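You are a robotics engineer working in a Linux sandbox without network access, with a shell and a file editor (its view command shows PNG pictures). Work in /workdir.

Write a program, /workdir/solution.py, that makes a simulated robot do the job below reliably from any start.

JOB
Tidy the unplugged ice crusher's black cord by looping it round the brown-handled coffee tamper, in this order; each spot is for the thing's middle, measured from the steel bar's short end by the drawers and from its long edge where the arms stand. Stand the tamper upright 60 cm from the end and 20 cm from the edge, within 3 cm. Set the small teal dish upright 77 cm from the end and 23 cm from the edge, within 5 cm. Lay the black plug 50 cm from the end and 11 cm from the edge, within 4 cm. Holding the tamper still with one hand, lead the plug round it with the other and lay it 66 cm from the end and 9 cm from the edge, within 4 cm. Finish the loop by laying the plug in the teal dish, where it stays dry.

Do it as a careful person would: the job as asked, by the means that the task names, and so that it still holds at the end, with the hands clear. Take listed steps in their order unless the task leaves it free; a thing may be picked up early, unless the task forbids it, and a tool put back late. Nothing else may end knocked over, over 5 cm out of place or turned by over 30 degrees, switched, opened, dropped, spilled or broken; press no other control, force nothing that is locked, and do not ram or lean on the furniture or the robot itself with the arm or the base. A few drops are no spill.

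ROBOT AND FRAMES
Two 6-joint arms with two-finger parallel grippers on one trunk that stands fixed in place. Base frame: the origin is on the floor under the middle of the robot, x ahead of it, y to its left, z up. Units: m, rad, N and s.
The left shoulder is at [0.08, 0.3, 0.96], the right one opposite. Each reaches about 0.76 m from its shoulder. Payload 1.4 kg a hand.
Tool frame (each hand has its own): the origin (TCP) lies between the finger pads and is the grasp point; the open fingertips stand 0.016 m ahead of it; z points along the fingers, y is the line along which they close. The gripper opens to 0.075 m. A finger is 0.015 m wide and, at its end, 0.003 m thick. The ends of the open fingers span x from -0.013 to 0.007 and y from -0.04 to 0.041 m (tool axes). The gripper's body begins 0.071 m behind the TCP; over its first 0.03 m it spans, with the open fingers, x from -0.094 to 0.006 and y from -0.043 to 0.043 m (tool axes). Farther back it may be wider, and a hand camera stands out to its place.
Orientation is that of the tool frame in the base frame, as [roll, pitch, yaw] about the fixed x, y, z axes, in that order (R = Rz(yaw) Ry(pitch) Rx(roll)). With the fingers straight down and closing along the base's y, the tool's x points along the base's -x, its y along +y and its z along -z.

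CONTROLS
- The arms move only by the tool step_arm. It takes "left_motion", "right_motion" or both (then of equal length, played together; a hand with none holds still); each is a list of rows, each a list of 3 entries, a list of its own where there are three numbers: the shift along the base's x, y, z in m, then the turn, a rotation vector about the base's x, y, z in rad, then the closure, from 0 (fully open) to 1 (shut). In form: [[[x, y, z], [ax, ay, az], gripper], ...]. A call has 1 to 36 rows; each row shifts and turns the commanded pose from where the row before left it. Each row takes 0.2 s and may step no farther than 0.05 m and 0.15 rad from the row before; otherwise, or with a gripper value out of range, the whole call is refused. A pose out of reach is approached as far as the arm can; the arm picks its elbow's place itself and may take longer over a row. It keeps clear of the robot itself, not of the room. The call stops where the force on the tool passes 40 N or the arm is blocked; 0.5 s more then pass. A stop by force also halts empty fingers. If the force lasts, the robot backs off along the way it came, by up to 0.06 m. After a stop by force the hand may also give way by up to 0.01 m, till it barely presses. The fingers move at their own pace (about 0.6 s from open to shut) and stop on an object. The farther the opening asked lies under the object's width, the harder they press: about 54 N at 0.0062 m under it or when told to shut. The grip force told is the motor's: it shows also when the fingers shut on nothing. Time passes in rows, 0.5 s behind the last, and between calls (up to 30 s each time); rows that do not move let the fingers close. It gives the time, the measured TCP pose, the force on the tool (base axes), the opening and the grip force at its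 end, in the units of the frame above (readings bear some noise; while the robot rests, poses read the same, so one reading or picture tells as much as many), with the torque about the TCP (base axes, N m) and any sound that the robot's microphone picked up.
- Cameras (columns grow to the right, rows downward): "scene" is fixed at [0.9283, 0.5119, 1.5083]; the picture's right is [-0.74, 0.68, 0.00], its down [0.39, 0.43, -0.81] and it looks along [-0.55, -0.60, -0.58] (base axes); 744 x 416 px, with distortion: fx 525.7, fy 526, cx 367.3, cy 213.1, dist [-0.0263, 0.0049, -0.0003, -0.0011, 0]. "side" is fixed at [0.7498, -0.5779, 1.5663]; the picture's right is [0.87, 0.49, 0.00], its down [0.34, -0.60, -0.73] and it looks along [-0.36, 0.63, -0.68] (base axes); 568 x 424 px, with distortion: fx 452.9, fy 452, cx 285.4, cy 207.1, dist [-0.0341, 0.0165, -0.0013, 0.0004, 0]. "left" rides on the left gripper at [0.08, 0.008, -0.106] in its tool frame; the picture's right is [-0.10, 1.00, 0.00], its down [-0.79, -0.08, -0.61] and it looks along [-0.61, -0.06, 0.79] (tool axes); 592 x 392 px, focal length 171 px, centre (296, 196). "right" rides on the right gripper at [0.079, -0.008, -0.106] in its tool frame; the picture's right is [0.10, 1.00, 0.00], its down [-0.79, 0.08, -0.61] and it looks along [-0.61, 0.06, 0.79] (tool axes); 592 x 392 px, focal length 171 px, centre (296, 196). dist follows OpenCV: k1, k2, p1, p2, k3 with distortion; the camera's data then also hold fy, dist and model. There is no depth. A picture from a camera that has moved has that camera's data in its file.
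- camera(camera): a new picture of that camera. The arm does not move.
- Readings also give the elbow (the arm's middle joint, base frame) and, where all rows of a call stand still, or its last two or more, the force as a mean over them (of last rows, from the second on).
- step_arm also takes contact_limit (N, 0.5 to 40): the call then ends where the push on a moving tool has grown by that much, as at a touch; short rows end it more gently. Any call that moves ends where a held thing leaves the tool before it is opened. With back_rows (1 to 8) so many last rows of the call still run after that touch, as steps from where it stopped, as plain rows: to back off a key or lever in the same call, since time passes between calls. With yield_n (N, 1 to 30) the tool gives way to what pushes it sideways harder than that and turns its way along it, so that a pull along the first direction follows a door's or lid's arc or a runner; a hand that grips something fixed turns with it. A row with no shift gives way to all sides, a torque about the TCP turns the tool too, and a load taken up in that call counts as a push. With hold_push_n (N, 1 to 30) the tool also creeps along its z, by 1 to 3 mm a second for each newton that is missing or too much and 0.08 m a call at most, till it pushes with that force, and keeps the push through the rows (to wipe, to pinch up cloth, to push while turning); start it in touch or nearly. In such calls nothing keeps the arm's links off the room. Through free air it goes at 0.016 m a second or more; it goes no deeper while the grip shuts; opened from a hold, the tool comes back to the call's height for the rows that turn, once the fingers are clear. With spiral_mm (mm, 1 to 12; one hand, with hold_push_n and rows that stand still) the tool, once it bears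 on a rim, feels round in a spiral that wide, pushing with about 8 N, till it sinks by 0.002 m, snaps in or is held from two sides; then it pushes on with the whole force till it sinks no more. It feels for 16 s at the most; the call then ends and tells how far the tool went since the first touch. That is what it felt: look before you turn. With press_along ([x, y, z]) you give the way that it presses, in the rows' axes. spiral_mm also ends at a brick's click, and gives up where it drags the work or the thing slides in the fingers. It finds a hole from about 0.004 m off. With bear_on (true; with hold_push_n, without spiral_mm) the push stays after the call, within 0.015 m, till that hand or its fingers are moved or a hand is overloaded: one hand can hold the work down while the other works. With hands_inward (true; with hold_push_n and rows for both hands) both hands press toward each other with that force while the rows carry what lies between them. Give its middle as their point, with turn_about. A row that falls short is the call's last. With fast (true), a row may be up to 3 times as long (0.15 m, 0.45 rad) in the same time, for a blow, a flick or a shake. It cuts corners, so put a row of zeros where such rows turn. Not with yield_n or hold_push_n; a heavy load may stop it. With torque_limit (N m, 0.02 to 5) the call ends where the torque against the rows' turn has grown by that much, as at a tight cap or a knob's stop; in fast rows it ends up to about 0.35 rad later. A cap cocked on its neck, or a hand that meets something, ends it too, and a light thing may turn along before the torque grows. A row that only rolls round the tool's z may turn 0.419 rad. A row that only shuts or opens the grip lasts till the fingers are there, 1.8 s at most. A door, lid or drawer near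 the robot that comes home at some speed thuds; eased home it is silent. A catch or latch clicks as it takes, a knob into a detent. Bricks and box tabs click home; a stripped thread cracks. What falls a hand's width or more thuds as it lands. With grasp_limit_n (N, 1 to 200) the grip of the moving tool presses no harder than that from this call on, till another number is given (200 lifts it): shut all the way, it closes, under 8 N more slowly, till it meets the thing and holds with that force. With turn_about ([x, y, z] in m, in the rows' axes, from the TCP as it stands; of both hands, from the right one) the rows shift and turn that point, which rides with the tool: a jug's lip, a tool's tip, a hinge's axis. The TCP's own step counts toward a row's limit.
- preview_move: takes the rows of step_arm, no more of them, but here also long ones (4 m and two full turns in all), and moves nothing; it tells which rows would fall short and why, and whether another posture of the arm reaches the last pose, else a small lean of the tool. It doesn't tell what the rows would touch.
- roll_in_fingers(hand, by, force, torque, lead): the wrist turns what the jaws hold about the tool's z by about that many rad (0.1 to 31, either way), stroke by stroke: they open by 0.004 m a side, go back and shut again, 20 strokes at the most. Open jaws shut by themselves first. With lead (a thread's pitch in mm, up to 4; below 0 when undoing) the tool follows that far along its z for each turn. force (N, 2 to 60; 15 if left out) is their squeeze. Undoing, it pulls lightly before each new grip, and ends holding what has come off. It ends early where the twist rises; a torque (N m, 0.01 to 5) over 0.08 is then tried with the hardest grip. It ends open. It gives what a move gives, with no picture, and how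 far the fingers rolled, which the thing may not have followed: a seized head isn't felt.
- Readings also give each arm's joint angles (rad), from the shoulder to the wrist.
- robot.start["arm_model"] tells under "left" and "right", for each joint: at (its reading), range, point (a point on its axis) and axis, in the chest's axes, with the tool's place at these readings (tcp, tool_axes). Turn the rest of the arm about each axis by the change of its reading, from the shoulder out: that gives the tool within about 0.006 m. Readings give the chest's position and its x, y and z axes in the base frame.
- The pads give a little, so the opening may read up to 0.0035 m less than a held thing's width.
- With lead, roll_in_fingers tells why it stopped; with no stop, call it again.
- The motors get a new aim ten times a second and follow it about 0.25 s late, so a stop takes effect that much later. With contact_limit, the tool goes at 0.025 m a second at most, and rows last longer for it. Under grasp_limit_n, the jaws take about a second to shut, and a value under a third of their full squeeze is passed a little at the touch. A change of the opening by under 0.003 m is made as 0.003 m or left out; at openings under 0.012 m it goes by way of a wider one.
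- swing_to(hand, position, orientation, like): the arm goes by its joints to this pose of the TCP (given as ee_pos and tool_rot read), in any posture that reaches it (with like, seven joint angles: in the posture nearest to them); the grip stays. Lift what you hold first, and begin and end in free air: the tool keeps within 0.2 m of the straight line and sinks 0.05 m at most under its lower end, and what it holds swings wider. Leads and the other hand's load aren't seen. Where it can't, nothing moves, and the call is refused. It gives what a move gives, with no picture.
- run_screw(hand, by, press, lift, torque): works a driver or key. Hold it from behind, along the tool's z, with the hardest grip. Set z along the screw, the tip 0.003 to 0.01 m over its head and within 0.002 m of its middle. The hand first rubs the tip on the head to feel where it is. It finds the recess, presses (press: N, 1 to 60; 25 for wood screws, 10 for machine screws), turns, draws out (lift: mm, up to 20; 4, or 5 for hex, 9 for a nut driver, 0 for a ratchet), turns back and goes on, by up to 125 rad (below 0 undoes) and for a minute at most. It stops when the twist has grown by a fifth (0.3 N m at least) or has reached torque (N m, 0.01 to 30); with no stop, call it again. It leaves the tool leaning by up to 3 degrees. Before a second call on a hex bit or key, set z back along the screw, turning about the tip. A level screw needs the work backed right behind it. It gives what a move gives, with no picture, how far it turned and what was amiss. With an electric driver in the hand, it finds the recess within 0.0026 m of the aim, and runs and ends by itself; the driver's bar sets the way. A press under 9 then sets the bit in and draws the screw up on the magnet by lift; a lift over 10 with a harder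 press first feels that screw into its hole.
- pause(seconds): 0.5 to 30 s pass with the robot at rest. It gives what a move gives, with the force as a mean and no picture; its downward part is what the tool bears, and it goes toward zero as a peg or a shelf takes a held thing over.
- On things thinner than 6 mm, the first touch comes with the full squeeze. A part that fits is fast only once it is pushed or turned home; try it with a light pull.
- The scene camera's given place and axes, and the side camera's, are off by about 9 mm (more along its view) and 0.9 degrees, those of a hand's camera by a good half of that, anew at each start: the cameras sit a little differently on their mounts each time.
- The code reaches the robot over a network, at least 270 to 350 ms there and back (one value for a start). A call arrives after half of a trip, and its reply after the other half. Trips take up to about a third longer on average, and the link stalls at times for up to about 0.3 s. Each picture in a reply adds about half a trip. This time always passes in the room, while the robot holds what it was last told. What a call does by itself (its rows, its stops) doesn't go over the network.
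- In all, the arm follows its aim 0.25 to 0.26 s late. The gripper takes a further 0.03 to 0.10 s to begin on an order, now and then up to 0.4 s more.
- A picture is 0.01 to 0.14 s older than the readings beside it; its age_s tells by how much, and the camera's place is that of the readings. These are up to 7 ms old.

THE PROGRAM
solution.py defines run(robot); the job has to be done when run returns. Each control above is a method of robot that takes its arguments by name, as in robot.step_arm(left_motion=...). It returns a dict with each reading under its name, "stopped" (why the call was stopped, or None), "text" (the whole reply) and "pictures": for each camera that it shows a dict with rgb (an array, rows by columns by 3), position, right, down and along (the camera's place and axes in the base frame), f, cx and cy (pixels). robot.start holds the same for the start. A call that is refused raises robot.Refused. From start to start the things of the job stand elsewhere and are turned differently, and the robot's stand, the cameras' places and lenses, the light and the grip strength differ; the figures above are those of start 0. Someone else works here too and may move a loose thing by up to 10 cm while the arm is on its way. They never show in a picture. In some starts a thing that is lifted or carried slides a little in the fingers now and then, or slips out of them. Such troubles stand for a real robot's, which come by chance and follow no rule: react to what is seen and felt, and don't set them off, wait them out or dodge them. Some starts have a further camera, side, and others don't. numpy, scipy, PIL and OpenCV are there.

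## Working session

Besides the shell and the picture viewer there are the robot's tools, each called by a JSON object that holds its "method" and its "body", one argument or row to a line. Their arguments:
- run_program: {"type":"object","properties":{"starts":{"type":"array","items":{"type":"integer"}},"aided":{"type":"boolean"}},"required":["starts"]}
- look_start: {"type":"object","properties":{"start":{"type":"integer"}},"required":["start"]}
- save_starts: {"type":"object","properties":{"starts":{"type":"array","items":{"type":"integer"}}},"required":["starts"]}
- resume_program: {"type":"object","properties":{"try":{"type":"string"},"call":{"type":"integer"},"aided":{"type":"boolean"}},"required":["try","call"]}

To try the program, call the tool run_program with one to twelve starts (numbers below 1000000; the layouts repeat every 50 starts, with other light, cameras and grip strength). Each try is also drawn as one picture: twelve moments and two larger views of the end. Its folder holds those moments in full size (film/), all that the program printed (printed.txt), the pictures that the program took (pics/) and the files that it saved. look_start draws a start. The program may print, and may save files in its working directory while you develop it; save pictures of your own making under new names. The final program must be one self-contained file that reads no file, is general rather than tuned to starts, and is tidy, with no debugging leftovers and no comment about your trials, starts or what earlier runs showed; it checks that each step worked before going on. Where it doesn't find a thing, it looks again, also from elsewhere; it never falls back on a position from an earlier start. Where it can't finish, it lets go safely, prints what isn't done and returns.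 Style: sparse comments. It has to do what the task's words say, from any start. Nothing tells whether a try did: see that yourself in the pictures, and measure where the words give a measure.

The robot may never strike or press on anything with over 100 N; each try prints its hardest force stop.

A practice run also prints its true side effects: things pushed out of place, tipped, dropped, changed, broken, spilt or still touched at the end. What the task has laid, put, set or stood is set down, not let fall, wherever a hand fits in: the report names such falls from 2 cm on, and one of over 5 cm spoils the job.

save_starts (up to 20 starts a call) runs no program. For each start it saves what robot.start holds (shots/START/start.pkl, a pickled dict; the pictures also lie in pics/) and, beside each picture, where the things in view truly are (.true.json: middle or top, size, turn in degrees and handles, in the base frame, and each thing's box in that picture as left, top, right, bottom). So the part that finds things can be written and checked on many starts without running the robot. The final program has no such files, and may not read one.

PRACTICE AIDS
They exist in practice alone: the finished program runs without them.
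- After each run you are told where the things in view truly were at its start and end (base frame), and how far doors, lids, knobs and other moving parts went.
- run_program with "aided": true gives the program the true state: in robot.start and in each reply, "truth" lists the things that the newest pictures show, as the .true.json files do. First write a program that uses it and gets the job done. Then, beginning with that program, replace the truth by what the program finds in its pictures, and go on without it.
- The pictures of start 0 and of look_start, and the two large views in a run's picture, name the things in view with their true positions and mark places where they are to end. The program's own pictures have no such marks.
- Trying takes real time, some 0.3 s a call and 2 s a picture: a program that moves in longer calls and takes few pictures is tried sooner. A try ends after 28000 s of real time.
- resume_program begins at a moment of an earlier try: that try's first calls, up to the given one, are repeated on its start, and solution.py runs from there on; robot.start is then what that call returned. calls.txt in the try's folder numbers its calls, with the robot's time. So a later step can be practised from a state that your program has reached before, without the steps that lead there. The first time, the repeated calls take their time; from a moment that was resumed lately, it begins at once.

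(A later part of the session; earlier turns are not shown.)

```bash
cd /workdir; cat src/c_arm.py src/d_plan.py
```

```text
# ---------------------------------------------------------------- arms

FINGER_BALLS = np.array([(-0.003, 0.002, 0.008, 0.008), (-0.008, 0.005, -0.012, 0.013),
                         (-0.014, 0.011, -0.038, 0.02), (-0.012, 0.016, -0.06, 0.02),
                         (-0.045, 0.01, -0.058, 0.02), (-0.075, 0.01, -0.066, 0.017)])
HAND_BALLS = np.array([(x, y, -0.088, 0.027) for x in (-0.018, -0.07) for y in (-0.025, 0.025)]
                      + [(-0.044, 0, -0.125, 0.036), (-0.044, 0, -0.166, 0.045), (0.015, 0, -0.12, 0.013),
                         (0.045, 0, -0.12, 0.013), (0.086, -0.01, -0.114, 0.02), (0.086, 0.01, -0.114, 0.02)])
TIPS = 4


class Arm:
    """Kinematics in true poses, which differ from the readings by a bias in each joint."""

    def __init__(self, side, model, chest, read):
        used = [i for i, axis in enumerate(model["axis"]) if any(axis)]
        self.side = side
        self.at, self.limits = np.array(model["at"])[used], np.array(model["range"])[used]
        self.points, self.axes = np.array(model["point"])[used] + chest, unit(np.array(model["axis"])[used])
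        self.tcp = np.array(model["tcp"]) + chest
        self.tool = Rotation.from_matrix(np.transpose(model["tool_axes"])).as_matrix()
        at, axes = self.points, self.axes
        wrist = at[5] + axes[5] * ((at[4] - at[5]) @ axes[5])
        self.base, self.wrist = at[0], (wrist - self.tcp) @ self.tool
        self.links = np.linalg.norm([at[2] - at[1], at[3] - at[2], wrist - at[3]], axis=1)
        self.signs = np.sign([axes[0, 2], -1, -1, -1, axes[4] @ np.cross(self.tool[:, 2], axes[1]),
                              axes[5] @ self.tool[:, 2]])
        self.zero = self._chain(self.tcp, self.tool)[0]
        self.bias, self.drift = np.zeros(6), np.zeros(3)
        self.read, self.width, self.closure = read, OPEN, 0.0
        self.rest = self.joints(*read)[0]

    def _chain(self, p, R):
        wrist, along = p + R @ self.wrist, R[..., 2]
        out = unit((wrist - self.base) * [1, 1, 0])
        across = np.cross(UP, out)
        sideways = (along * across).sum(-1)
        down = unit(along - sideways[..., None] * across)
        knuckle = wrist - self.links[2] * down
        shoulder = np.r_[self.base[:2], self.points[1, 2]] + apart(self.points[1], self.base) * out
        run, rise = ((knuckle - shoulder) * out).sum(-1), (knuckle - shoulder)[..., 2]
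        span, (a, b) = np.hypot(run, rise), self.links[:2]
        upper = np.arctan2(rise, run) + np.arccos(np.clip((a * a + span ** 2 - b * b) / (2 * a * span), -1, 1))
        bend = -np.arccos(np.clip((span ** 2 - a * a - b * b) / (2 * a * b), -1, 1))
        back = np.cross(across, down)
        angles = np.stack([np.arctan2(out[..., 1], out[..., 0]), upper, bend,
                           np.arctan2(down[..., 2], (down * out).sum(-1)) - upper - bend,
                           np.arcsin(np.clip(sideways, -1, 1)),
                           np.arctan2(-(R[..., 1] * back).sum(-1), (R[..., 0] * back).sum(-1))], -1)
        elbow = shoulder + a * (np.cos(upper)[..., None] * out + np.sin(upper)[..., None] * UP)
        return angles, a + b - span, elbow, knuckle, wrist - 0.065 * back

    def _reach(self, q):
        p, R = self.tcp, self.tool
        for i in reversed(range(6)):
            step = turn(np.multiply.outer(q[..., i] - self.at[i], self.axes[i]))
            p, R = self.points[i] + apply(step, p - self.points[i]), step @ R
        return p, R

    def _angles(self, p, R):
        angles, slack = self._chain(p, R)[:2]
        middle = self.limits.mean(1)
        return middle + wrap(self.at + self.signs * (angles - self.zero) - middle), slack

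    def _error(self, q):
        (p, R), (true_p, true_R) = self._reach(q), self.pose_at(q)
        return true_p - p, true_R @ np.swapaxes(R, -1, -2)

    def set_bias(self, bias):
        """The readings give the tool's place rightly in the posture of rest, whatever the bias."""
        self.bias, self.drift = bias, self._reach(self.rest + bias)[0] - self._reach(self.rest)[0]

    def joint_axes(self):
        R = self._reach(self._angles(*self.read)[0] + 1e-3 * np.eye(7, 6))[1]
        return Rotation.from_matrix(R[:6] @ R[6].T).as_rotvec() / 1e-3

    def to_read(self, p, R):
        shift, skew = self._error(self.joints(p, R)[0])
        return p - shift, np.swapaxes(skew, -1, -2) @ R

    @property
    def pose(self):
        shift, skew = self._error(self._angles(*self.read)[0])
        return self.read[0] + shift, skew @ self.read[1]

    def joints(self, p, R):
        """Joint angles, and the room left to the limits of reach in metres (negative: out of reach)."""
        q, slack = self._angles(p + self.drift, R)
        q = q - self.bias
        room = np.minimum(q - self.limits[:, 0], self.limits[:, 1] - q).min(-1)
        return q, np.minimum(slack - 0.005, 0.08 * (room - 0.08))

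    def pose_at(self, q):
        p, R = self._reach(q + self.bias)
        return p - self.drift, R

    def balls(self, p, R, width):
        """Balls that cover hand and forearm, the fingertips first."""
        fingers = np.repeat(FINGER_BALLS + [0, width / 2, 0, 0], 2, 0)
        fingers[::2, 1] *= -1
        hand = np.vstack([fingers, HAND_BALLS])
        elbow, knuckle, motor = (joint - self.drift for joint in self._chain(p + self.drift, R)[2:])
        limb = np.stack([motor] + [knuckle + t * (elbow - knuckle) for t in np.linspace(0, 1, 5)], -2)
        centres = np.concatenate([p[..., None, :] + np.einsum("...ij,nj->...ni", R, hand[:, :3]), limb], -2)
        return centres, np.r_[hand[:, 3], 0.045, np.full(5, 0.05)]

    def outward(self, reach, azimuth, z, tilt):
        azimuth = np.radians(azimuth)
        return np.r_[self.base[:2], z] + reach * heading(azimuth), pointing(azimuth, np.radians(tilt))


# ---------------------------------------------------------------- planning

ARMS_APART = 0.01
SPINS = np.radians(np.arange(-260, 141, 10))


@dataclass
class Grasps:
    """Candidate tool poses at a thing."""
    p: np.ndarray
    R: np.ndarray
    cost: np.ndarray
    opening: float

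    def __getitem__(self, index):
        return Grasps(self.p[index], self.R[index], self.cost[index], self.opening)


@dataclass
class Move:
    cost: float
    p: np.ndarray
    R: np.ndarray
    opening: float
    spins: np.ndarray = None
    track: np.ndarray = None
    marks: list = None

    def part(self, first, last):
        return self.p[first:last + 1], self.R[first:last + 1]


def aimed(closing, most_askew, tilts):
    """Tool axes that close about along a line, with how far each is askew of it."""
    azimuth, tilt = np.radians(grid(np.arange(-180, 180, 6), tilts)).T
    along = pointing(azimuth, tilt)[..., 2][(tilt > 0) | (azimuth == 0)]
    askew = np.abs(np.arcsin(np.clip(along @ closing, -1, 1)))
    along, askew = along[askew < most_askew], askew[askew < most_askew]
    y = unit(closing - along * (along @ closing)[:, None])
    R = np.stack([np.cross(y, along), y, along], -1)
    return np.concatenate([R, R * [-1, -1, 1]]), np.tile(askew, 2)


def tamper_grasps(tamper, height=0.068, rolls=(0,)):
    azimuth, tilt, roll = np.radians(grid(np.arange(-110, 111, 4), np.arange(14, 80, 4), rolls)).T
    R = pointing(azimuth, tilt) @ yawed(roll)
    return Grasps(np.tile(tamper.at + height * UP, (len(R), 1)), R, (tilt - 0.8) ** 2 + 3 * roll ** 2, OPEN)


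def dish_grasps(dish):
    found = []
    for out in heading(np.radians(np.arange(0, 360, 10))):
        down = unit(-0.017 * out - 0.037 * UP)
        R, askew = aimed(unit(0.037 * out - 0.017 * UP), 0.35, np.arange(15, 66, 3))
        lean = np.arccos(np.clip(R[..., 2] @ down, -1, 1))
        p = np.tile(dish.at + 0.0435 * out + 0.037 * UP + 0.006 * down, (len(R), 1))
        found.append([a[lean < 0.75] for a in (p, R, 12 * askew ** 2 + 2 * lean ** 2)])
    return Grasps(*map(np.concatenate, zip(*found)), 0.04)


def plug_grasps(plug):
    found = []
    for axis, penalty in ((0, 0.0), (2, 0.6), (1, 2.5)):
        closing = plug.axes[:, axis]
        if abs(closing[2]) < 0.6:
            R, askew = aimed(closing, 0.6, np.arange(0, 60, 4))
            p = plug.middle - 0.002 * R[..., 2]
            dip = 0.016 * -R[:, 2, 2] + 0.04 * np.abs(R[:, 2, 1]) + 0.01 * np.abs(R[:, 2, 0])
            p[:, 2] = np.maximum(p[:, 2], TOP + 0.004 + dip)
            found.append((p, R, penalty + 5 * askew ** 2 + 0.5 * (1 + R[:, 2, 2]) + 60 * (p[:, 2] - plug.middle[2])))
    return Grasps(*map(np.concatenate, zip(*found)), OPEN)


def backed_off(p, R, by=0.065):
    return p + by * unit(0.5 * UP - R[..., 2]), R


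def line(start, end, count):
    t = np.linspace(0, 1, count)[:, None]
    swing = Rotation.from_matrix(end[1] @ start[1].T).as_rotvec()
    return start[0] + t * (end[0] - start[0]), turn(t * swing) @ start[1]


def swings(R):
    return Rotation.from_matrix(R[1:] @ R[:-1].transpose(0, 2, 1)).as_rotvec()


class Planner:
    def __init__(self, world, arms):
        self.world, self.arms = world, arms

    def gaps(self, arm, p, R, width, touching=(), other=None):
        """Room between the arm and the bar's top, and between the arm and all else."""
        centres, radii = arm.balls(p, R, width)
        world = self.world
        off_edge = np.maximum(world.lip - 0.02 - centres[..., 0], 0)
        floor = np.hypot(off_edge, np.maximum(centres[..., 2] - TOP, 0)) - radii
        floor[..., TIPS:] -= 0.005
        rest = world.room(centres, radii, touching, 3 * TIPS)
        mate = self.arms.get(SIDES[arm.side == "left"])
        if mate is None:
            return floor.min(-1), rest.min(-1)
        near, size = mate.balls(*(other or mate.pose), mate.width)
        flat = centres.reshape(-1, 3)
        close = np.linalg.norm(flat - near.mean(0), axis=1) < 0.4
        between = np.full(len(flat), 0.1)
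        if close.any():
            between[close] = (distance.cdist(flat[close], near) - size).min(1) - ARMS_APART
        between = between.reshape(centres.shape[:-1]) - radii
        return floor.min(-1), np.minimum(rest, between).min(-1)

    def strain(self, arm, p, R, width, touching=(), other=None):
        """A cost for standing at these poses; infinite where the arm can't."""
        reach = arm.joints(p, R)[1]
        cost = np.full(reach.shape, np.inf)
        ok = reach > 0
        if ok.any():
            floor, rest = self.gaps(arm, p[ok], R[ok], width, touching, other)
            tight = 3 * np.maximum(1 - rest / 0.03, 0) ** 2 + np.maximum(1 - reach[ok] / 0.015, 0) ** 2
            cost[ok] = np.where((floor > -0.001) & (rest > -0.003), tight, np.inf)
        return cost

    def feasible(self, arm, thing, grasps, keep=250):
        grasps = grasps[arm.joints(grasps.p, grasps.R)[1] > 0]
        grasps.cost = (grasps.cost + self.strain(arm, grasps.p, grasps.R, grasps.opening, (thing.name,))
                       + 0.3 * self.strain(arm, *backed_off(grasps.p, grasps.R), grasps.opening, (thing.name,))
                       + self.world.on_cord(grasps.p, grasps.R, grasps.opening)
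                       + sum(2 * np.exp(2 * ((grasps.R * missed).sum((1, 2)) - 3)) for missed in self.world.misses))
        order = np.argsort(grasps.cost)
        order = order[np.isfinite(grasps.cost[order])]
        return grasps[order[::max(1, len(order) // (4 * keep))][:4 * keep]]

    def carry(self, thing, grasp, goal, spin, bow, lift=0.015):
        """Tool poses from the grasp to the goal: up, across on a bow, down."""
        t = np.linspace(0, 1, 17)
        travel = goal - thing.at
        track = thing.at + np.outer(t, travel) + np.outer(bow * 4 * t * (1 - t), np.cross(UP, unit(travel))) + lift * UP
        track = np.vstack([thing.at, track, goal])
        spun = yawed(spin * np.r_[0, t, 1])
        return track + apply(spun, grasp[0] - thing.at), spun @ grasp[1], track

    def transfer(self, arm, thing, grasps, goal):
        """The cheapest grasp and carry that bring a round thing to the goal."""
        grasps = self.feasible(arm, thing, grasps)
        touching = (thing.name,)
        index, spin = grid(np.arange(len(grasps.p)), np.radians(np.arange(-96, 97, 8))).T
        index = index.astype(int)
        p, R = goal + apply(yawed(spin), grasps.p[index] - thing.at), yawed(spin) @ grasps.R[index]
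        cost = np.where(arm.joints(p, R)[1] > 0, grasps.cost[index] + 0.1 * spin ** 2, np.inf)
        order = np.argsort(cost)[:min(np.isfinite(cost).sum(), 4000)]
        cost = (cost[order] + self.strain(arm, p[order], R[order], thing.release, touching)
                + 0.3 * self.strain(arm, *backed_off(p[order], R[order]), thing.release, touching))
        best = None
        for k in np.argsort(cost)[:60]:
            if not np.isfinite(cost[k]) or best and cost[k] > best.cost:
                break
            i = index[order[k]]
            for rank, bow in enumerate((0, 0.04, -0.04, 0.09, -0.09)):
                *path, track = self.carry(thing, (grasps.p[i], grasps.R[i]), goal, spin[order[k]], bow)
                total = (cost[k] + 0.1 * rank + self.strain(arm, *path, thing.held, touching).mean()
                         + self.world.sweep(thing, track))
                if np.isfinite(total) and (best is None or total < best.cost):
                    best = Move(total, *path, grasps.opening, track=track)
        return best

    def eased(self, arm, plug, grasps, place, live):
        """Poses that hold the plug over a place after each turn, leaning it where reach demands, and that lean."""
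        i, j = np.nonzero(live)
        middle = (place + plug.middle - plug.at)[j]
        spun = yawed(SPINS)[j]
        offset, R = apply(spun, grasps.p[i] - plug.middle), spun @ grasps.R[i]
        tilt = np.interp(apart(middle, arm.base), [0.3, 0.45, 0.58, 0.66], [0.1, 0.3, 0.65, 0.85])
        easy = pointing(bearing(middle - arm.base), tilt)[..., 2]
        full = unit(np.cross(R[..., 2], easy)) * np.arccos(np.clip((R[..., 2] * easy).sum(-1, keepdims=True), -1, 1))
        poses = np.zeros(live.shape + (3,)), np.zeros(live.shape + (3, 3)), np.zeros(live.shape)
        best, k = np.full(len(i), -np.inf), np.arange(len(i))
        for share in (0, 0.2, 0.4, 0.65, 0.9):
            leant, lean = turn(share * full[k]), share * np.linalg.norm(full[k], axis=1)
            rise = np.minimum(2 * lean, 1) * max(TOP + 0.032 - plug.middle[2], 0.003)
            trial = middle[k] + apply(leant, offset[k]) + rise[:, None] * UP, leant @ R[k], lean
            reach = arm.joints(*trial[:2])[1]
            better = reach > np.where(best[k] > 0, best[k] + 0.004, best[k])
            for kept, new in zip(poses, trial):
                kept[i[k[better]], j[k[better]]] = new[better]
            best[k[better]] = reach[better]
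            k = k[best[k] < 0.011]
            if not len(k):
                break
        return poses

    def endings(self, arm, plug, row, touching):
        """Grasps on the plug, and what it costs to let go at this row's place after each turn."""
        grasps = self.feasible(arm, plug, plug_grasps(plug), 150)
        live = np.tile(np.abs(SPINS - row[3] / 2) < np.abs(row[3] / 2) + 0.9, (len(grasps.p), 1))
        if not live.any():
            return grasps, None, None, np.full(live.shape, np.inf)
        p, R, lean = self.eased(arm, plug, grasps, self.world.tethered(row[:3], plug.twist + SPINS), live)
        cost = np.where(live, row[4] * (SPINS - row[3]) ** 2 + 6 * lean ** 2, np.inf)
        for back, weight in ((0, 1), (0.065, 0.3)):
            live = np.isfinite(cost)
            cost[live] += weight * self.strain(arm, *backed_off(p[live], R[live], back), plug.release, touching)
        return grasps, p, R, cost

    def lead(self, arm, plug, way, into=()):
        """The cheapest grasp and turns that take the plug along rows of (place, wished turn, weight of the wish)."""
        counts = np.maximum(np.linalg.norm(np.diff(way[:, :3], axis=0), axis=1) / 0.025, np.abs(np.diff(way[:, 3])) / 0.4)
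        marks = np.r_[0, np.cumsum(np.maximum(np.ceil(counts), 1))].astype(int)
        rows = np.stack([np.interp(np.arange(marks[-1] + 1), marks, column) for column in way.T], 1)
        touching = ("plug", *into)
        grasps, _, _, ending = self.endings(arm, plug, way[-1], touching)
        promise = grasps.cost + ending.min(1)
        order = np.argsort(promise)[:np.isfinite(promise).sum()]
        if not len(order):
            return None
        order = order[np.unique((np.linspace(0, 1, 70) ** 2 * (len(order) - 1)).astype(int))]
        grasps = grasps[order]
        total = np.where(SPINS == 0, grasps.cost[:, None], np.inf)
        change = np.abs(SPINS[:, None] - SPINS)
        change = np.where(change < 0.55, 0.3 * change ** 2, np.inf)
        trace = []
        for k, row in enumerate(rows[1:], 1):
            options = total[:, None] + (change if 1 < k < marks[-1] else np.where(change > 0, np.inf, 0))
            total = options.min(2) + row[4] * (SPINS - row[3]) ** 2
            live = total < total.min() + 15
            if not live.any():
                return None
            places = self.world.tethered(row[:3], plug.twist + SPINS) if k > 1 else np.tile(row[:3], (len(SPINS), 1))
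            p, R, lean = self.eased(arm, plug, grasps, places, live)
            total[~live] = np.inf
            total[live] += 0.3 * self.strain(arm, p[live], R[live], plug.held, touching) + 0.4 * lean[live] ** 2
            trace.append((options.argmin(2), p, R, places, lean))
        total += ending[order]
        if not np.isfinite(total).any():
            return None
        i, j = np.unravel_index(total.argmin(), total.shape)
        steps = []
        for came, p, R, places, lean in reversed(trace):
            steps.insert(0, (p[i, j], R[i, j], SPINS[j], places[j], lean[i, j]))
            j = came[i, j]
        p, R, spins, track, lean = map(np.array, zip((grasps.p[i], grasps.R[i], 0, plug.at, 0), *steps))
        NOTE("twists", np.degrees(plug.twist + spins[marks]).round(), "lean", np.degrees(lean[marks]).round(), total.min())  #DEV
        return Move(total.min(), p, R, OPEN, spins, track, marks)

    def poke(self, arm, tips, mates):
        """Poses that put the shut fingertips on these points, clear of the other arm at its poses."""
        leans = np.radians(grid(np.arange(-40, 31, 10), np.arange(21, 56, 3)))
        R = pointing(bearing(tips - arm.base)[:, None] + leans[:, 0], np.broadcast_to(leans[:, 1], (len(tips), len(leans))))
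        p = tips[:, None] - 0.016 * R[..., 2] - 0.007 * R[..., 0, None][..., 2, :] * UP
        change = 12 * ((leans[:, None] - leans) ** 2).sum(-1)
        total, trace = np.zeros(len(leans)), []
        for k in range(len(tips)):
            reach = arm.joints(p[k], R[k])[1]
            gap = self.gaps(arm, p[k], R[k], 0, other=(mates[0][k], mates[1][k]))[1]
            trace.append((total + change).argmin(1))
            total = ((total + change).min(1) + leans[:, 1] + 0.5 * np.abs(leans[:, 0] + 0.15) + 100 * np.maximum(0.028 - gap, 0)
                     + 60 * np.maximum(0.025 - reach, 0) + np.where((reach > 0) & (gap > -0.003), 0, np.inf))
        if not np.isfinite(total).any():
            raise Trouble("there is no room to bend the cord")
        index = [total.argmin()]
        for came in reversed(trace[1:]):
            index.insert(0, came[index[0]])
        p, R = p[np.arange(len(tips)), index], R[np.arange(len(tips)), index]
        NOTE("poke", np.degrees(leans[index]).T.round(), np.array([self.gaps(arm, p[k], R[k], 0, other=(mates[0][k], mates[1][k]))[1] for k in range(len(p))]))  #DEV
        return p, R

    def hold(self, arm, tamper, mate, row):
        """The grasp on the tamper that leaves the other arm room to lay the plug at this row's place."""
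        grasps = tamper_grasps(tamper, 0.073, (-60, -45, -30, -15, 0, 15, 30))
        grasps.p -= 0.006 * grasps.R[..., 2]
        grasps.cost *= 0.1
        grasps = self.feasible(arm, tamper, grasps, 150)
        plug = self.world.things["plug"]
        takes, p, R, cost = Planner(self.world, {}).endings(mate, plug, row, ("plug",))
        cost += takes.cost[:, None]
        live = cost < cost.min(initial=1e3) + 3.5
        if not live.any() or not len(grasps.p):
            return None
        step = max(1, live.sum() // 250)
        mine, sizes = arm.balls(grasps.p, grasps.R, tamper.held)
        theirs, radii = mate.balls(p[live][::step], R[live][::step], plug.release)
        gap = np.array([(distance.cdist(mine.reshape(-1, 3), balls) - radii).min(1) for balls in theirs])
        gap = (gap.reshape(len(theirs), -1, len(sizes)) - sizes).min(2)
        total = cost[live][::step, None] + 150 * np.maximum(0.04 - gap, 0) + 0.5 * grasps.cost
        k = total.min(0).argmin()
        NOTE("hold gap", gap[total[:, k].argmin(), k], grasps.R[k, :, 2])  #DEV
        return Move(total[:, k].min(), grasps.p[k:k + 1], grasps.R[k:k + 1], OPEN)

    def route(self, arm, p, R):
        """A free path by the joints to this pose, by way of up to two other postures."""
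        start, end = arm.joints(*arm.pose)[0], arm.joints(p, R)[0]
        ends = arm.pose_at(np.array([start, end]))
        floor, rest = (gap.min() for gap in self.gaps(arm, *ends, arm.width))
        rng = np.random.default_rng(0)
        t = np.linspace(0, 1, 10)[:-1, None, None]
        best = (np.inf, None)
        for spread, count in ((0, 1), (0.2, 120), (0.45, 200)):
            raised = np.array([0, -0.6, 0, 0, 0, 0]) * spread
            noise = spread * (rng.normal(size=(count, 6)) + 0.5 * rng.normal(size=(2, count, 6))) + raised
            share = rng.uniform(0, 0.35, (count, 1))
            knots = [start, start + share * (end - start) + noise[0], end - share * (end - start) + noise[1], end]
            knots = [np.broadcast_to(np.clip(k, *arm.limits.T), (count, 6)) for k in knots]
            q = np.concatenate([a + t * (b - a) for a, b in zip(knots, knots[1:])] + [knots[-1][None]])
            path = arm.pose_at(q)
            below, around = self.gaps(arm, *path, arm.width)
            back, reach = arm.joints(*path)
            steps = np.linalg.norm(np.diff(path[0], axis=0), axis=-1)
            squeeze = np.maximum(1 - np.minimum(below, around) / 0.035, 0) ** 2
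            cost = (steps * (1 + 12 * squeeze[1:])).sum(0) + 0.04 * np.linalg.norm(np.diff(q, axis=0), axis=-1).sum(0)
            ok = ((below.min(0) > min(floor - 0.002, 0.008)) & (around.min(0) > min(rest - 0.002, 0.012))
                  & (reach.min(0) > min(reach[0, 0], reach[-1, 0], 0) - 0.001) & (np.abs(back - q).max((0, 2)) < 0.05))
            cost[~ok] = np.inf
            k = cost.argmin()
            if cost[k] < best[0]:
                best = cost[k], (path[0][:, k], path[1][:, k])
            if best[1] is not None and (spread > 0 or squeeze.max() < 0.05):
                return best[1]
        raise Trouble(f"the {arm.side} arm has no free way")


# ---------------------------------------------------------------- moving

def reading(reply, side):
    return np.array(reply[f"{side}_ee_pos"]), Rotation.from_euler("xyz", reply[f"{side}_tool_rot"]).as_matrix()


class Rig:
    def __init__(self, robot):
        self.robot, start = robot, robot.start
        self.arms = {side: Arm(side, start["arm_model"][side], np.array(start["chest position"]), reading(start, side))
                     for side in SIDES}

    def note(self, reply):
        for side, arm in self.arms.items():
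            arm.read, arm.width = reading(reply, side), reply[f"{side}_gripper_width"]
        return reply

    def send(self, rows, **options):
        reply = self.note(self.robot.step_arm(**{f"{arm.side}_motion": rows[arm] for arm in rows}, **options))
        for arm in rows: LOG("step", arm.side, len(rows[arm]), reply)  #DEV
        return reply["stopped"]

    def together(self, paths, speed, batch=36, slack=0.03):
        """Runs arms along true poses in step, at so many metres a row; tells why it stopped early, if it did."""
        knots, effort = {}, 1e-6
        for arm, path in paths.items():
            p, R = arm.to_read(*path)
            p, R = np.vstack([arm.read[0], p]), np.concatenate([arm.read[1][None], R])
            knots[arm] = p, R, swings(R)
            effort = np.maximum(effort, np.maximum(np.linalg.norm(np.diff(p, axis=0), axis=1) / speed,
                                                   np.linalg.norm(swings(R), axis=1) / min(0.13, 6 * speed)))
        clock = np.r_[0, np.cumsum(effort)]
        at = np.interp(np.linspace(0, clock[-1], int(np.ceil(clock[-1])) + 1), clock, np.arange(len(clock)))
        k = np.minimum(at.astype(int), len(effort) - 1)
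        t = (at - k)[:, None]
        rows, aims = {}, {}
        for arm, (p, R, swing) in knots.items():
            aims[arm] = p[k] + t * (p[k + 1] - p[k])
            rows[arm] = [[shift.tolist(), swung.tolist(), arm.closure]
                         for shift, swung in zip(np.diff(aims[arm], axis=0), swings(turn(t * swing[k]) @ R[k]))]
        for first in range(0, len(at) - 1, batch):
            stopped = self.send({arm: rows[arm][first:first + batch] for arm in rows})
            if stopped:
                return stopped
            lags = {arm: arm.read[0] - aims[arm][min(first + batch, len(at) - 1)] for arm in rows}
            if batch < 36: NOTE("   lag", *lags.values())  #DEV
            if first + batch + 1 < len(at) and max(map(np.linalg.norm, lags.values())) > slack:
                self.send({arm: [[np.clip(lag / 4, -0.025, 0.025).tolist(), [0, 0, 0], arm.closure]] * 4 for arm, lag in lags.items()})
                return "fell short"
        return None

    def follow(self, arm, path, speed, batch=36):
        return self.together({arm: path}, speed, batch)

    def straight(self, arm, p, R, speed=0.012, within=0.003, tries=3):
        for _ in range(tries):
            stopped = self.follow(arm, line(arm.pose, (p, R), 2), speed)
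            if stopped or np.linalg.norm(arm.pose[0] - p) < within:
                return stopped
        return None

    def fingers(self, arm, opening, force=200):
        arm.closure = float(np.clip(1 - opening / OPEN, 0, 1))
        self.send({arm: [[[0, 0, 0], [0, 0, 0], arm.closure]] * 3}, grasp_limit_n=force)

    def picture(self, camera):
        reply = self.robot.camera(camera=camera)
        LOG("pic", camera, 0, reply)  #DEV
        return reply["pictures"][camera]
```

```bash
cd /workdir; cat src/e_view.py; sed -n 1,200p src/f_eyes.py
```

```text
# ---------------------------------------------------------------- pictures

# One open finger in tool axes: its straight edges, and the corners of its bulk and of the gripper's body.
FINGER_EDGES = np.array([[(6, 37.5, 14), (12, 37.5, -40)], [(-9.5, 37.5, 8), (-39.5, 37.5, -35)],
                         [(6, 41, 14), (9, 43.4, -15)], [(9, 43.4, -15), (12, 50.3, -40)]]) / 1000
FINGER = np.array([(7, 37, 17), (-9, 37, 17), (7, 42, 17), (15, 37, -58), (-58, 37, -58), (15, 58, -58)]) / 1000
BODY = np.array([(x, y * side, z) for x, y, z in ((15, 58, -55), (30, 35, -105), (-58, 40, -62)) for side in (1, -1)]) / 1000
MIRROR = np.array([1, -1, 1])


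def doubled(normals):
    x, y = np.moveaxis(unit(normals), -1, 0)
    return np.stack([x * x - y * y, 2 * x * y], -1)


class View:
    def __init__(self, picture):
        self.origin, self.f = np.array(picture["position"], float), picture["f"]
        self.axes = np.array([picture[key] for key in ("right", "down", "along")], float)
        self.centre = np.array([picture["cx"], picture["cy"]], float)
        self.rgb = picture["rgb"]
        self.shade = np.log(cv2.GaussianBlur(self.rgb.astype(np.float32), (0, 0), 0.8) + 20)
        self.clear = np.ones(self.rgb.shape[:2], np.float32)
        detail = self.shade - 0.9 * cv2.GaussianBlur(self.shade, (0, 0), 3)
        dx, dy = cv2.Sobel(detail, -1, 1, 0) / 8, cv2.Sobel(detail, -1, 0, 1) / 8
        xx, yy, xy = (dx * dx).mean(2), (dy * dy).mean(2), (dx * dy).mean(2)
        # Edges by their doubled angle and by their way uphill, each as strong as the strongest near it.
        scale = (cv2.dilate(xx + yy, np.ones((5, 5))) + 0.022 ** 2)[..., None]
        uphill = np.dstack([dx.mean(2), dy.mean(2)])
        self.edges = np.dstack([xx - yy, 2 * xy, uphill * np.linalg.norm(uphill, axis=2, keepdims=True)]) / scale

    def blurred(self, pixels):
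        return cv2.GaussianBlur(self.edges * self.clear[..., None], (0, 0), pixels)

    def scale(self, at):
        """Pixels to the metre at a place."""
        return self.f / max((at - self.origin) @ self.axes[2], 0.05)

    def project(self, points):
        local = (points - self.origin) @ self.axes.T
        return np.where(local[..., 2:] > 0.02, self.centre + self.f * local[..., :2] / np.maximum(local[..., 2:], 0.02), -1e4)

    def rays(self, pixels):
        return unit((pixels - self.centre) / self.f @ self.axes[:2] + self.axes[2])

    @staticmethod
    def sample(image, pixels):
        flat = pixels.reshape(-1, 2).astype(np.float32)
        rows = np.resize(flat, (len(flat) // 1024 + 1, 1024, 2))
        values = cv2.remap(image, rows, None, cv2.INTER_LINEAR).reshape((-1,) + image.shape[2:])
        return values[:len(flat)].reshape(pixels.shape[:-1] + image.shape[2:])

    def straightness(self, points, edges):
        """How well rows of points along straight lines lie on edges of the picture, and how clear each point is."""
        pixels = self.project(points)
        along = doubled(np.gradient(pixels, axis=-2))
        return -(self.sample(edges, pixels)[..., :2] * along).sum(-1), self.sample(self.clear, pixels)

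    def hide(self, corners):
        pixels = self.project(corners)
        hull = cv2.convexHull(np.round(pixels).astype(np.int32))
        if pixels.min() > -1e4:
            cv2.fillConvexPoly(self.clear, hull, 0)
            cv2.polylines(self.clear, [hull], True, 0, 3)

    def squaring(self, spread):
        """The turn of the camera that sets the room's straight lines along the base's axes, and how many agree."""
        grey = 255 * ((cv2.cvtColor(self.rgb, cv2.COLOR_RGB2GRAY) + 4.0) / 259) ** 0.6
        ends = cv2.createLineSegmentDetector().detect(grey.astype(np.uint8))[0].reshape(-1, 2, 2)
        lengths = np.linalg.norm(ends[:, 0] - ends[:, 1], axis=1)
        keep = (lengths > 10) & (self.sample(self.clear, ends).mean(1) > 0.7)
        (first, last), lengths = self.rays(ends[keep].transpose(1, 0, 2)), lengths[keep]
        normals = unit(np.cross(first, last))
        slack = np.maximum(0.35 / lengths, 0.004)[:, None] * np.sqrt(np.maximum(1 - unit(first + last) ** 2, 0.02)) + 0.002

        def support(turns, blur):
            misses = (np.einsum("gij,nj->gni", turn(turns), normals) ** 2 / (slack ** 2 + blur ** 2)).min(-1)
            return np.exp(-misses / 2) @ np.minimum(lengths, 80) - 8 * (turns ** 2).sum(1) / spread ** 2

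        turns = spread * grid(*[np.linspace(-2.5, 2.5, 11)] * 3)
        turns = turns[np.argsort(-support(turns, 0.3 * spread))[:5]]
        for guess in turns:
            for blur in np.geomspace(0.3 * spread, 0.001, 10):
                turned, variance = normals @ turn(guess).T, slack ** 2 + blur ** 2
                pick = np.arange(len(turned)), (turned ** 2 / variance).argmin(1)
                slopes = np.cross(turned, np.eye(3)[pick[1]])
                weighted = slopes.T / variance[pick] / (1 + turned[pick] ** 2 / variance[pick] / 2) ** 2
                guess -= np.linalg.solve(weighted @ slopes + np.eye(3) / spread ** 2,
                                         weighted @ turned[pick] + guess / spread ** 2)
        agree = support(turns, 0.002)
        return turns[agree.argmax()], agree.max()

    def outline(self, parts, count=72):
        """Points along the outline of convex parts, their outward normals, and its length, all in pixels."""
        pixels = self.project(np.concatenate(parts))
        low, scale = pixels.min(0), 140 / max(np.ptp(pixels, axis=0).max(), 1)
        mask = np.zeros((146, 146), np.uint8)
        for part in np.split((((pixels - low) * scale + 3) * 16).astype(np.int32), np.cumsum([len(p) for p in parts[:-1]])):
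            cv2.fillConvexPoly(mask, cv2.convexHull(part), 1, 8, 4)
        rim = max(cv2.findContours(mask, cv2.RETR_EXTERNAL, cv2.CHAIN_APPROX_NONE)[0], key=len)[:, 0]
        index = np.arange(count) * len(rim) // count + np.arange(-2, 3)[:, None]
        near = (rim[index % len(rim)] - 3) / scale + low
        along = near[3] + near[4] - near[0] - near[1]
        return near[1:4].mean(0), unit(along[:, ::-1] * [-1, 1]), np.linalg.norm(along, axis=1).mean() * len(rim) / 6


class Camera:
    """A hand's camera. Its pictures show how it sits on the hand, and the bias of the arm's joints."""

    def __init__(self, arm, picture):
        self.arm, self.shift, self.fingers = arm, np.zeros(3), []
        self.errors, self.doubt = np.zeros(9), np.diag(np.radians([0.4, 0.2, 0.2, 3, 1.5, 2.6, 0.4, 0.4, 0.4]) ** 2)
        self.blank = self.in_tool(picture)
        self.seat(self.blank)
        self.hide_hand(self.blank)
        self.blank.clear = cv2.erode(self.blank.clear, np.ones((25, 25)), borderValue=0)

    def in_tool(self, picture):
        view, (p, R) = View(picture), self.arm.read
        view.origin, view.axes = (view.origin - p) @ R, view.axes @ R
        return view

    def seat(self, view):
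        """Finds the camera's shift on its mount from where the open fingers show."""
        self.fingers.append(view.edges)
        sharp = np.mean(self.fingers, 0)
        soft = cv2.GaussianBlur(sharp, (0, 0), 2)
        ends = np.concatenate([FINGER_EDGES, FINGER_EDGES * MIRROR])
        points = np.linspace(ends[:, 0], ends[:, 1], 16, axis=1)
        self.shift = np.zeros(3)
        for span, edges in ((0.016, soft), (0.003, soft), (0.0012, sharp)):
            shifts = self.shift + grid(*[np.linspace(-span, span, 11)] * 3)
            self.shift = shifts[view.straightness(points - shifts[:, None, None], edges)[0].sum((1, 2)).argmax()]

    def hide_hand(self, view):
        view.origin += self.shift
        finger = FINGER + [0, (self.arm.width - OPEN) / 2, 0]
        for part in (finger, finger * MIRROR, BODY):
            view.hide(part)

    def view(self, picture):
        arm, view = self.arm, self.in_tool(picture)
        if arm.width > OPEN - 0.002 and len(self.fingers) < 6:
            self.seat(view)
        self.hide_hand(view)
        mounted, R = view.axes, arm.pose[1]
        view.axes = mounted @ (R @ turn(self.errors[6:])).T
        slopes = np.hstack([arm.joint_axes().T, R])
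        expected = slopes @ self.doubt @ slopes.T + 0.005 ** 2 * np.eye(3)
        turned, support = view.squaring(1.3 * np.sqrt(expected.diagonal().max()) + 0.005)
        gain = self.doubt @ slopes.T @ np.linalg.inv(expected + (0.01 * 500 / max(support, 1)) ** 2 * np.eye(3))
        self.errors = self.errors + gain @ turned
        self.doubt = self.doubt - gain @ slopes @ self.doubt + 0.0005 ** 2 * np.eye(9)
        arm.set_bias(self.errors[:6])
        view.turned, view.support = turned, support  #DEV
        p, R = arm.pose
        view.origin, view.axes = p + R @ view.origin, view.axes @ turn(turned).T
        return view


# ---------------------------------------------------------------- finding things

def lathe(*profile):
    ring = heading(np.radians(np.arange(0, 360, 15)))
    rings = [(radius * ring + z * UP) / 1000 for z, radius in profile]
    return [np.vstack(pair) for pair in zip(rings, rings[1:])]


# The outlines of each round thing, as heights and radii in mm.
SHAPES = {"tamper": [lathe((13, 13), (40, 10), (69, 18.6), (88, 11)), lathe((0, 27.5), (13, 27.5))],
          "dish": [lathe((0, 29), (36, 45)), lathe((35.9, 45), (36, 45))],
          "jigger": [lathe((0, 21.5), (31, 12), (86, 24))]}
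# How much redder than the top round it each one shows.
TINTS = {"tamper": (-0.3, 0.3), "dish": (-1.0, -0.15), "jigger": (0.25, 1.0)}
PLUG_BOX, PLUG_BEVEL = np.array([0.0143, 0.0164, 0.0086]), 0.003
PLUG_TURNS = Rotation.from_euler("ZXY", grid(np.arange(0, 360, 30), [-80, -55, -28, 0, 25], np.arange(0, 360, 30)), degrees=True).as_matrix()
# The straight edges of the crusher, from the middle of its front's foot.
CRUSHER_EDGES = np.array([[(0, -85, z), (0, 85, z)] for z in (2, 16, 150, 230)]
                         + [[(0, y, z), (0, y, z + 120)] for y in (-89, 89) for z in (20, 160)]
                         + [[(5, y, z), (190, y, z)] for y in (-90, 90) for z in (2, 14)]) / 1000


def around(at, radius, step):
    places = at + grid(*[np.arange(-radius, radius + step / 2, step)] * 2, [0])
    return places[apart(places, at) < radius + step]


def bar_edge(view, starts, along):
    """The last of these parallel lines on the bar's top that is an edge."""
    fit, clear = view.straightness(starts[:, None] + np.linspace(0, 1, 120)[:, None] * along, view.edges)
    fit = (fit * clear).sum(1) / np.maximum(clear.sum(1), 40)
    peaks = np.flatnonzero((fit == ndimage.maximum_filter1d(fit, 7)) & (fit > 0.31))
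    return starts[max(peaks[peaks > peaks[-1] - 9], key=fit.__getitem__)] if len(peaks) else None


def find_crusher(views, places):
    points = np.linspace(CRUSHER_EDGES[:, 0], CRUSHER_EDGES[:, 1], 10, axis=1)

    def scores(places, yaw, fields):
        fits = [view.straightness(places[:, None, None] + points @ yawed(yaw).T, edges) for view, edges in zip(views, fields)]
        return sum((fit * clear).sum((1, 2)) for fit, clear in fits) / (sum(clear.sum((1, 2)) for _, clear in fits) + 40)

    near = around(places[scores(places, 0.0, [view.blurred(1.2) for view in views]).argmax()], 0.015, 0.002)
    fits = np.array([scores(near, yaw, [view.edges for view in views]) for yaw in np.radians(np.arange(-12, 13, 2))])
    return near[fits.max(0).argmax()], fits.max()


class Outline:
    """A shape's outlines in a view, pinned at its distance so that they can be tried at places near by."""

    def __init__(self, view, shape, at, axes=np.eye(3), count=72):
        shape = [[part @ axes.T + at for part in parts] for parts in shape]
        pixels, normals, lengths = zip(*(view.outline(parts, count // (1 + k)) for k, parts in enumerate(shape)))
        normals, middle = np.vstack(normals), np.concatenate(shape[0]).mean(0) - view.origin
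        rays = view.rays(np.vstack(pixels) - 0.35 * normals)
        self.view, self.features = view, np.hstack([0.6 * doubled(normals), 0.4 * normals])
        self.points = view.origin + rays * (middle @ middle / (rays @ middle))[:, None] - at
        self.length = lengths[0] / view.scale(at)

    def fit(self, places, edges):
        pixels = self.view.project(places[:, None] + self.points)
        clear = self.view.sample(self.view.clear, pixels)
        fit = np.einsum("pnk,nk->pn", self.view.sample(edges, pixels), self.features)
        return (fit * clear).sum(1) / np.maximum(clear.sum(1), 0.85 * len(self.points))


def sighted(view, at, across, deep, count):
    """Places round a point, spread across the line of sight and along it."""
    ray = unit(at - view.origin)
    side = unit(np.cross(ray, view.axes[1]))
    steps = grid(*[np.linspace(-across, across, count)] * 2, [-deep, 0, deep])
    return at + steps @ np.array([side, np.cross(ray, side), ray])


def redness(view, points):
    shade = view.sample(view.shade, view.project(points))
    return np.median(shade[:, 0] - shade[:, 1])


def find_round(view, name, places, step):
    """The best fit of a round thing's shape and colour at these places."""
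    soft, scores = view.blurred(np.clip(0.002 * view.scale(places.mean(0)), 1, 2.5)), np.zeros(len(places))
    cells = np.floor(places / (14 * step)) @ [1, 1000, 0]
    for cell in np.unique(cells):
        inside = cells == cell
        scores[inside] = Outline(view, SHAPES[name], places[inside].mean(0), count=48).fit(places[inside], soft)
    found = []
    for _ in range(5):
        at = places[scores.argmax()]
        scores[apart(places, at) < 0.02] = -1
        for across, edges in ((0.005, soft), (0.002, soft), (0.002, view.edges), (0.001, view.edges)):
            near = sighted(view, at, across, 1.5 * across, 7)
            fit = Outline(view, SHAPES[name], at).fit(near, edges) - 0.012 * ((near[:, 2] - TOP) / 0.003) ** 2
            at = near[fit.argmax()]
        ring = heading(np.radians(np.arange(0, 360, 20)))
        inner = 0.03 * ring + 0.034 * UP if name == "dish" else np.outer(np.linspace(0.04, 0.075, 9), UP)
        tint = redness(view, at + inner) - redness(view, at + 0.075 * ring)
        found.append((fit.max() - max(TINTS[name][0] - tint, tint - TINTS[name][1], 0), at))
    return max(found, key=lambda option: option[0])


class PlugModel:
    """The plug as rods: its body's bevelled edges, its pins, and the sleeve and cord that leave along -y."""

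    def __init__(self):
        rods = []
        for along in range(3):
            for signs in grid([-1, 1], [-1, 1]):
                faces = np.delete(np.eye(3), along, 0) * signs[:, None]
                rods.append((faces.sum(0) * PLUG_BOX, np.eye(3)[along], PLUG_BOX[along] + 0.001, PLUG_BEVEL, faces, 4, 1, 1))
        for side in (-1, 1):
            faces = np.zeros((2, 3))
            rods += [((x, 0, -0.022), side * UP, 0.009, 0.002, faces, 3, 1, 0) for x in (-0.0095, 0.0095)]
            rods += [((0, y, 0), (0, side, 0), 0.006, radius, faces, 2, 1, 1) for y, radius in ((-0.027, 0.0052), (-0.04, 0.0035))]
        points = [(middle + np.multiply(along, half * (2 * k + 1 - count) / count), along, radius, faces, weight * 2 * half / count, dark)
                  for middle, along, half, radius, faces, count, weight, dark in rods for k in range(count)]
        self.points, self.along, self.radii, self.faces, self.weights, self.dark = map(np.array, zip(*points))
        self.body = self.faces.any((1, 2))

    @staticmethod
    def height(axes):
        """The height of its middle when it rests in these attitudes."""
        up = axes[..., 2, :]
        return np.maximum(np.abs(up) @ PLUG_BOX + PLUG_BEVEL, 0.031 * up[..., 2] + 0.0105 * np.abs(up[..., 0]))

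    def template(self, view, middles, axes):
        """Pixels on its edges in these poses, what the picture should show there, and their weights."""
        rays = unit(self.points - np.einsum("hij,hi->hj", axes, view.origin - middles)[:, None])
        normals = np.cross(self.along, rays)
        seen = np.linalg.norm(normals, axis=-1)
        outward = self.faces.sum(1)
        normals *= np.where((normals * outward).sum(-1) < 0, -1, 1)[..., None] / np.maximum(seen, 1e-6)[..., None]
        facing = (np.einsum("nfk,hnk->hnf", self.faces, rays) < 0).sum(-1)
        points = self.points + np.where((facing == 2)[..., None], 0.7 * outward, normals) * self.radii[:, None]
        ends = (np.array([-1, 1])[:, None, None, None] * (PLUG_BOX + 0.002) - points) / np.where(rays == 0, 1e-9, rays)
        enters, leaves = ends.min(0).max(-1), ends.max(0).min(-1)
        shown = np.where(self.body, facing == 1, enters > leaves) * 1.0
        inner = np.where(self.body, 0.45 * (facing == 2), 0.6 * ((enters < leaves) & (enters > 0)))
        placed = middles[:, None] + points @ axes.transpose(0, 2, 1)
        pixels = view.project(placed)
        across = unit((view.project(placed + 0.001 * self.along @ axes.transpose(0, 2, 1)) - pixels)[..., ::-1] * [-1, 1])
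        across *= np.sign((across * (view.project(placed + 0.001 * normals @ axes.transpose(0, 2, 1)) - pixels)).sum(-1))[..., None]
        dark, weights = (0.4 * shown * self.dark)[..., None], self.weights * seen * (shown + inner)
        weights /= weights.sum(1, keepdims=True) ** 0.5 * 0.2 ** 0.5
        return pixels - 1.1 * dark * across, np.concatenate([(1 - dark) * doubled(across), dark * across], -1) * weights[..., None]


PLUG = PlugModel()


def blobs(view, edges, centres):
    """How much the picture shows a dark spot of the plug's size at these points."""
    sight = unit(centres - view.origin)
    side = unit(np.cross(sight, view.axes[1]))
    ring = heading(np.radians(np.arange(0, 360, 18)))[:, :2] @ np.stack([side, np.cross(sight, side)], 1)
    spokes = view.project(centres[:, None, None] + np.linspace(0.012, 0.028, 7)[:, None, None] * ring[:, None])
    uphill = (view.sample(edges, spokes)[..., 2:] * unit(spokes[:, -1:] - spokes[:, :1])).sum(-1).max(1)
    return np.sqrt(np.maximum(uphill, 0)).mean(1)


def rough_poses(view, edges, centre):
    """For each of the plug's attitudes, its best middle near the line of sight to a point, and the fit there."""
    pixels, features = PLUG.template(view, np.tile(centre, (len(PLUG_TURNS), 1)), PLUG_TURNS)
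    rays = sighted(view, centre, 0.009, 0, 7)[::3] - view.origin
    stretch = np.clip((TOP + PLUG.height(PLUG_TURNS)[:, None] - view.origin[2]) / np.minimum(rays[:, 2], -0.01), 0.7, 1.5)
    pixels = view.project(view.origin + rays)[:, None] + (pixels - view.project(centre))[:, None] / stretch[..., None, None]
    fits = np.einsum("hsnk,hnk->hs", view.sample(edges, pixels), features)
    pick = fits.argmax(1)
    return view.origin + stretch[np.arange(len(pick)), pick, None] * rays[pick], fits.max(1)


def find_plug(views, places, twist=None):
    """The best fit of the plug near these places in all views together: its score, its middle and its axes."""
    centres = places + 0.025 * UP
    soft = [view.blurred(np.clip(0.0016 * view.scale(centres.mean(0)), 0.8, 2.5)) for view in views]
    sharp = [view.blurred(0.5) for view in views]

    def pooled(values, middles):
        shown = sum(view.sample(view.clear, view.project(middles)) for view in views)
        return sum(values) / np.maximum(shown, min(len(views), 1.25))

    def likely(middles, axes):
        gap = (middles[:, 2] - PLUG.height(axes) - TOP) / 0.003
        odds = -0.022 * np.log1p(gap ** 2) - 0.004 * np.minimum(gap, 0) ** 2 + 0.05 * (np.minimum(axes[:, 2, 2], 0.7) - 0.7)
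        return odds if twist is None else odds - 0.012 * np.minimum(wrap(bearing(-axes[..., 1]) - twist) ** 2 / 0.3, 4)

    def score(middles, axes, fields):
        templates = [PLUG.template(view, middles, axes) for view in views]
        fits = [(view.sample(edges, pixels) * features).sum((1, 2)) for view, edges, (pixels, features) in zip(views, fields, templates)]
        return pooled(fits, middles) + likely(middles, axes)

    spots = pooled([blobs(view, edges, centres) for view, edges in zip(views, soft)], centres)
    sight = unit(centres - views[-1].origin) * np.linalg.norm(centres.mean(0) - views[-1].origin)
    options, best = [], spots.max()
    while len(options) < 4 * len(views) and spots.max() >= 0.7 * best:
        k = spots.argmax()
        spots[np.linalg.norm(sight - sight[k], axis=1) < 0.016] = -1
        for view, edges in zip(views, soft):
```

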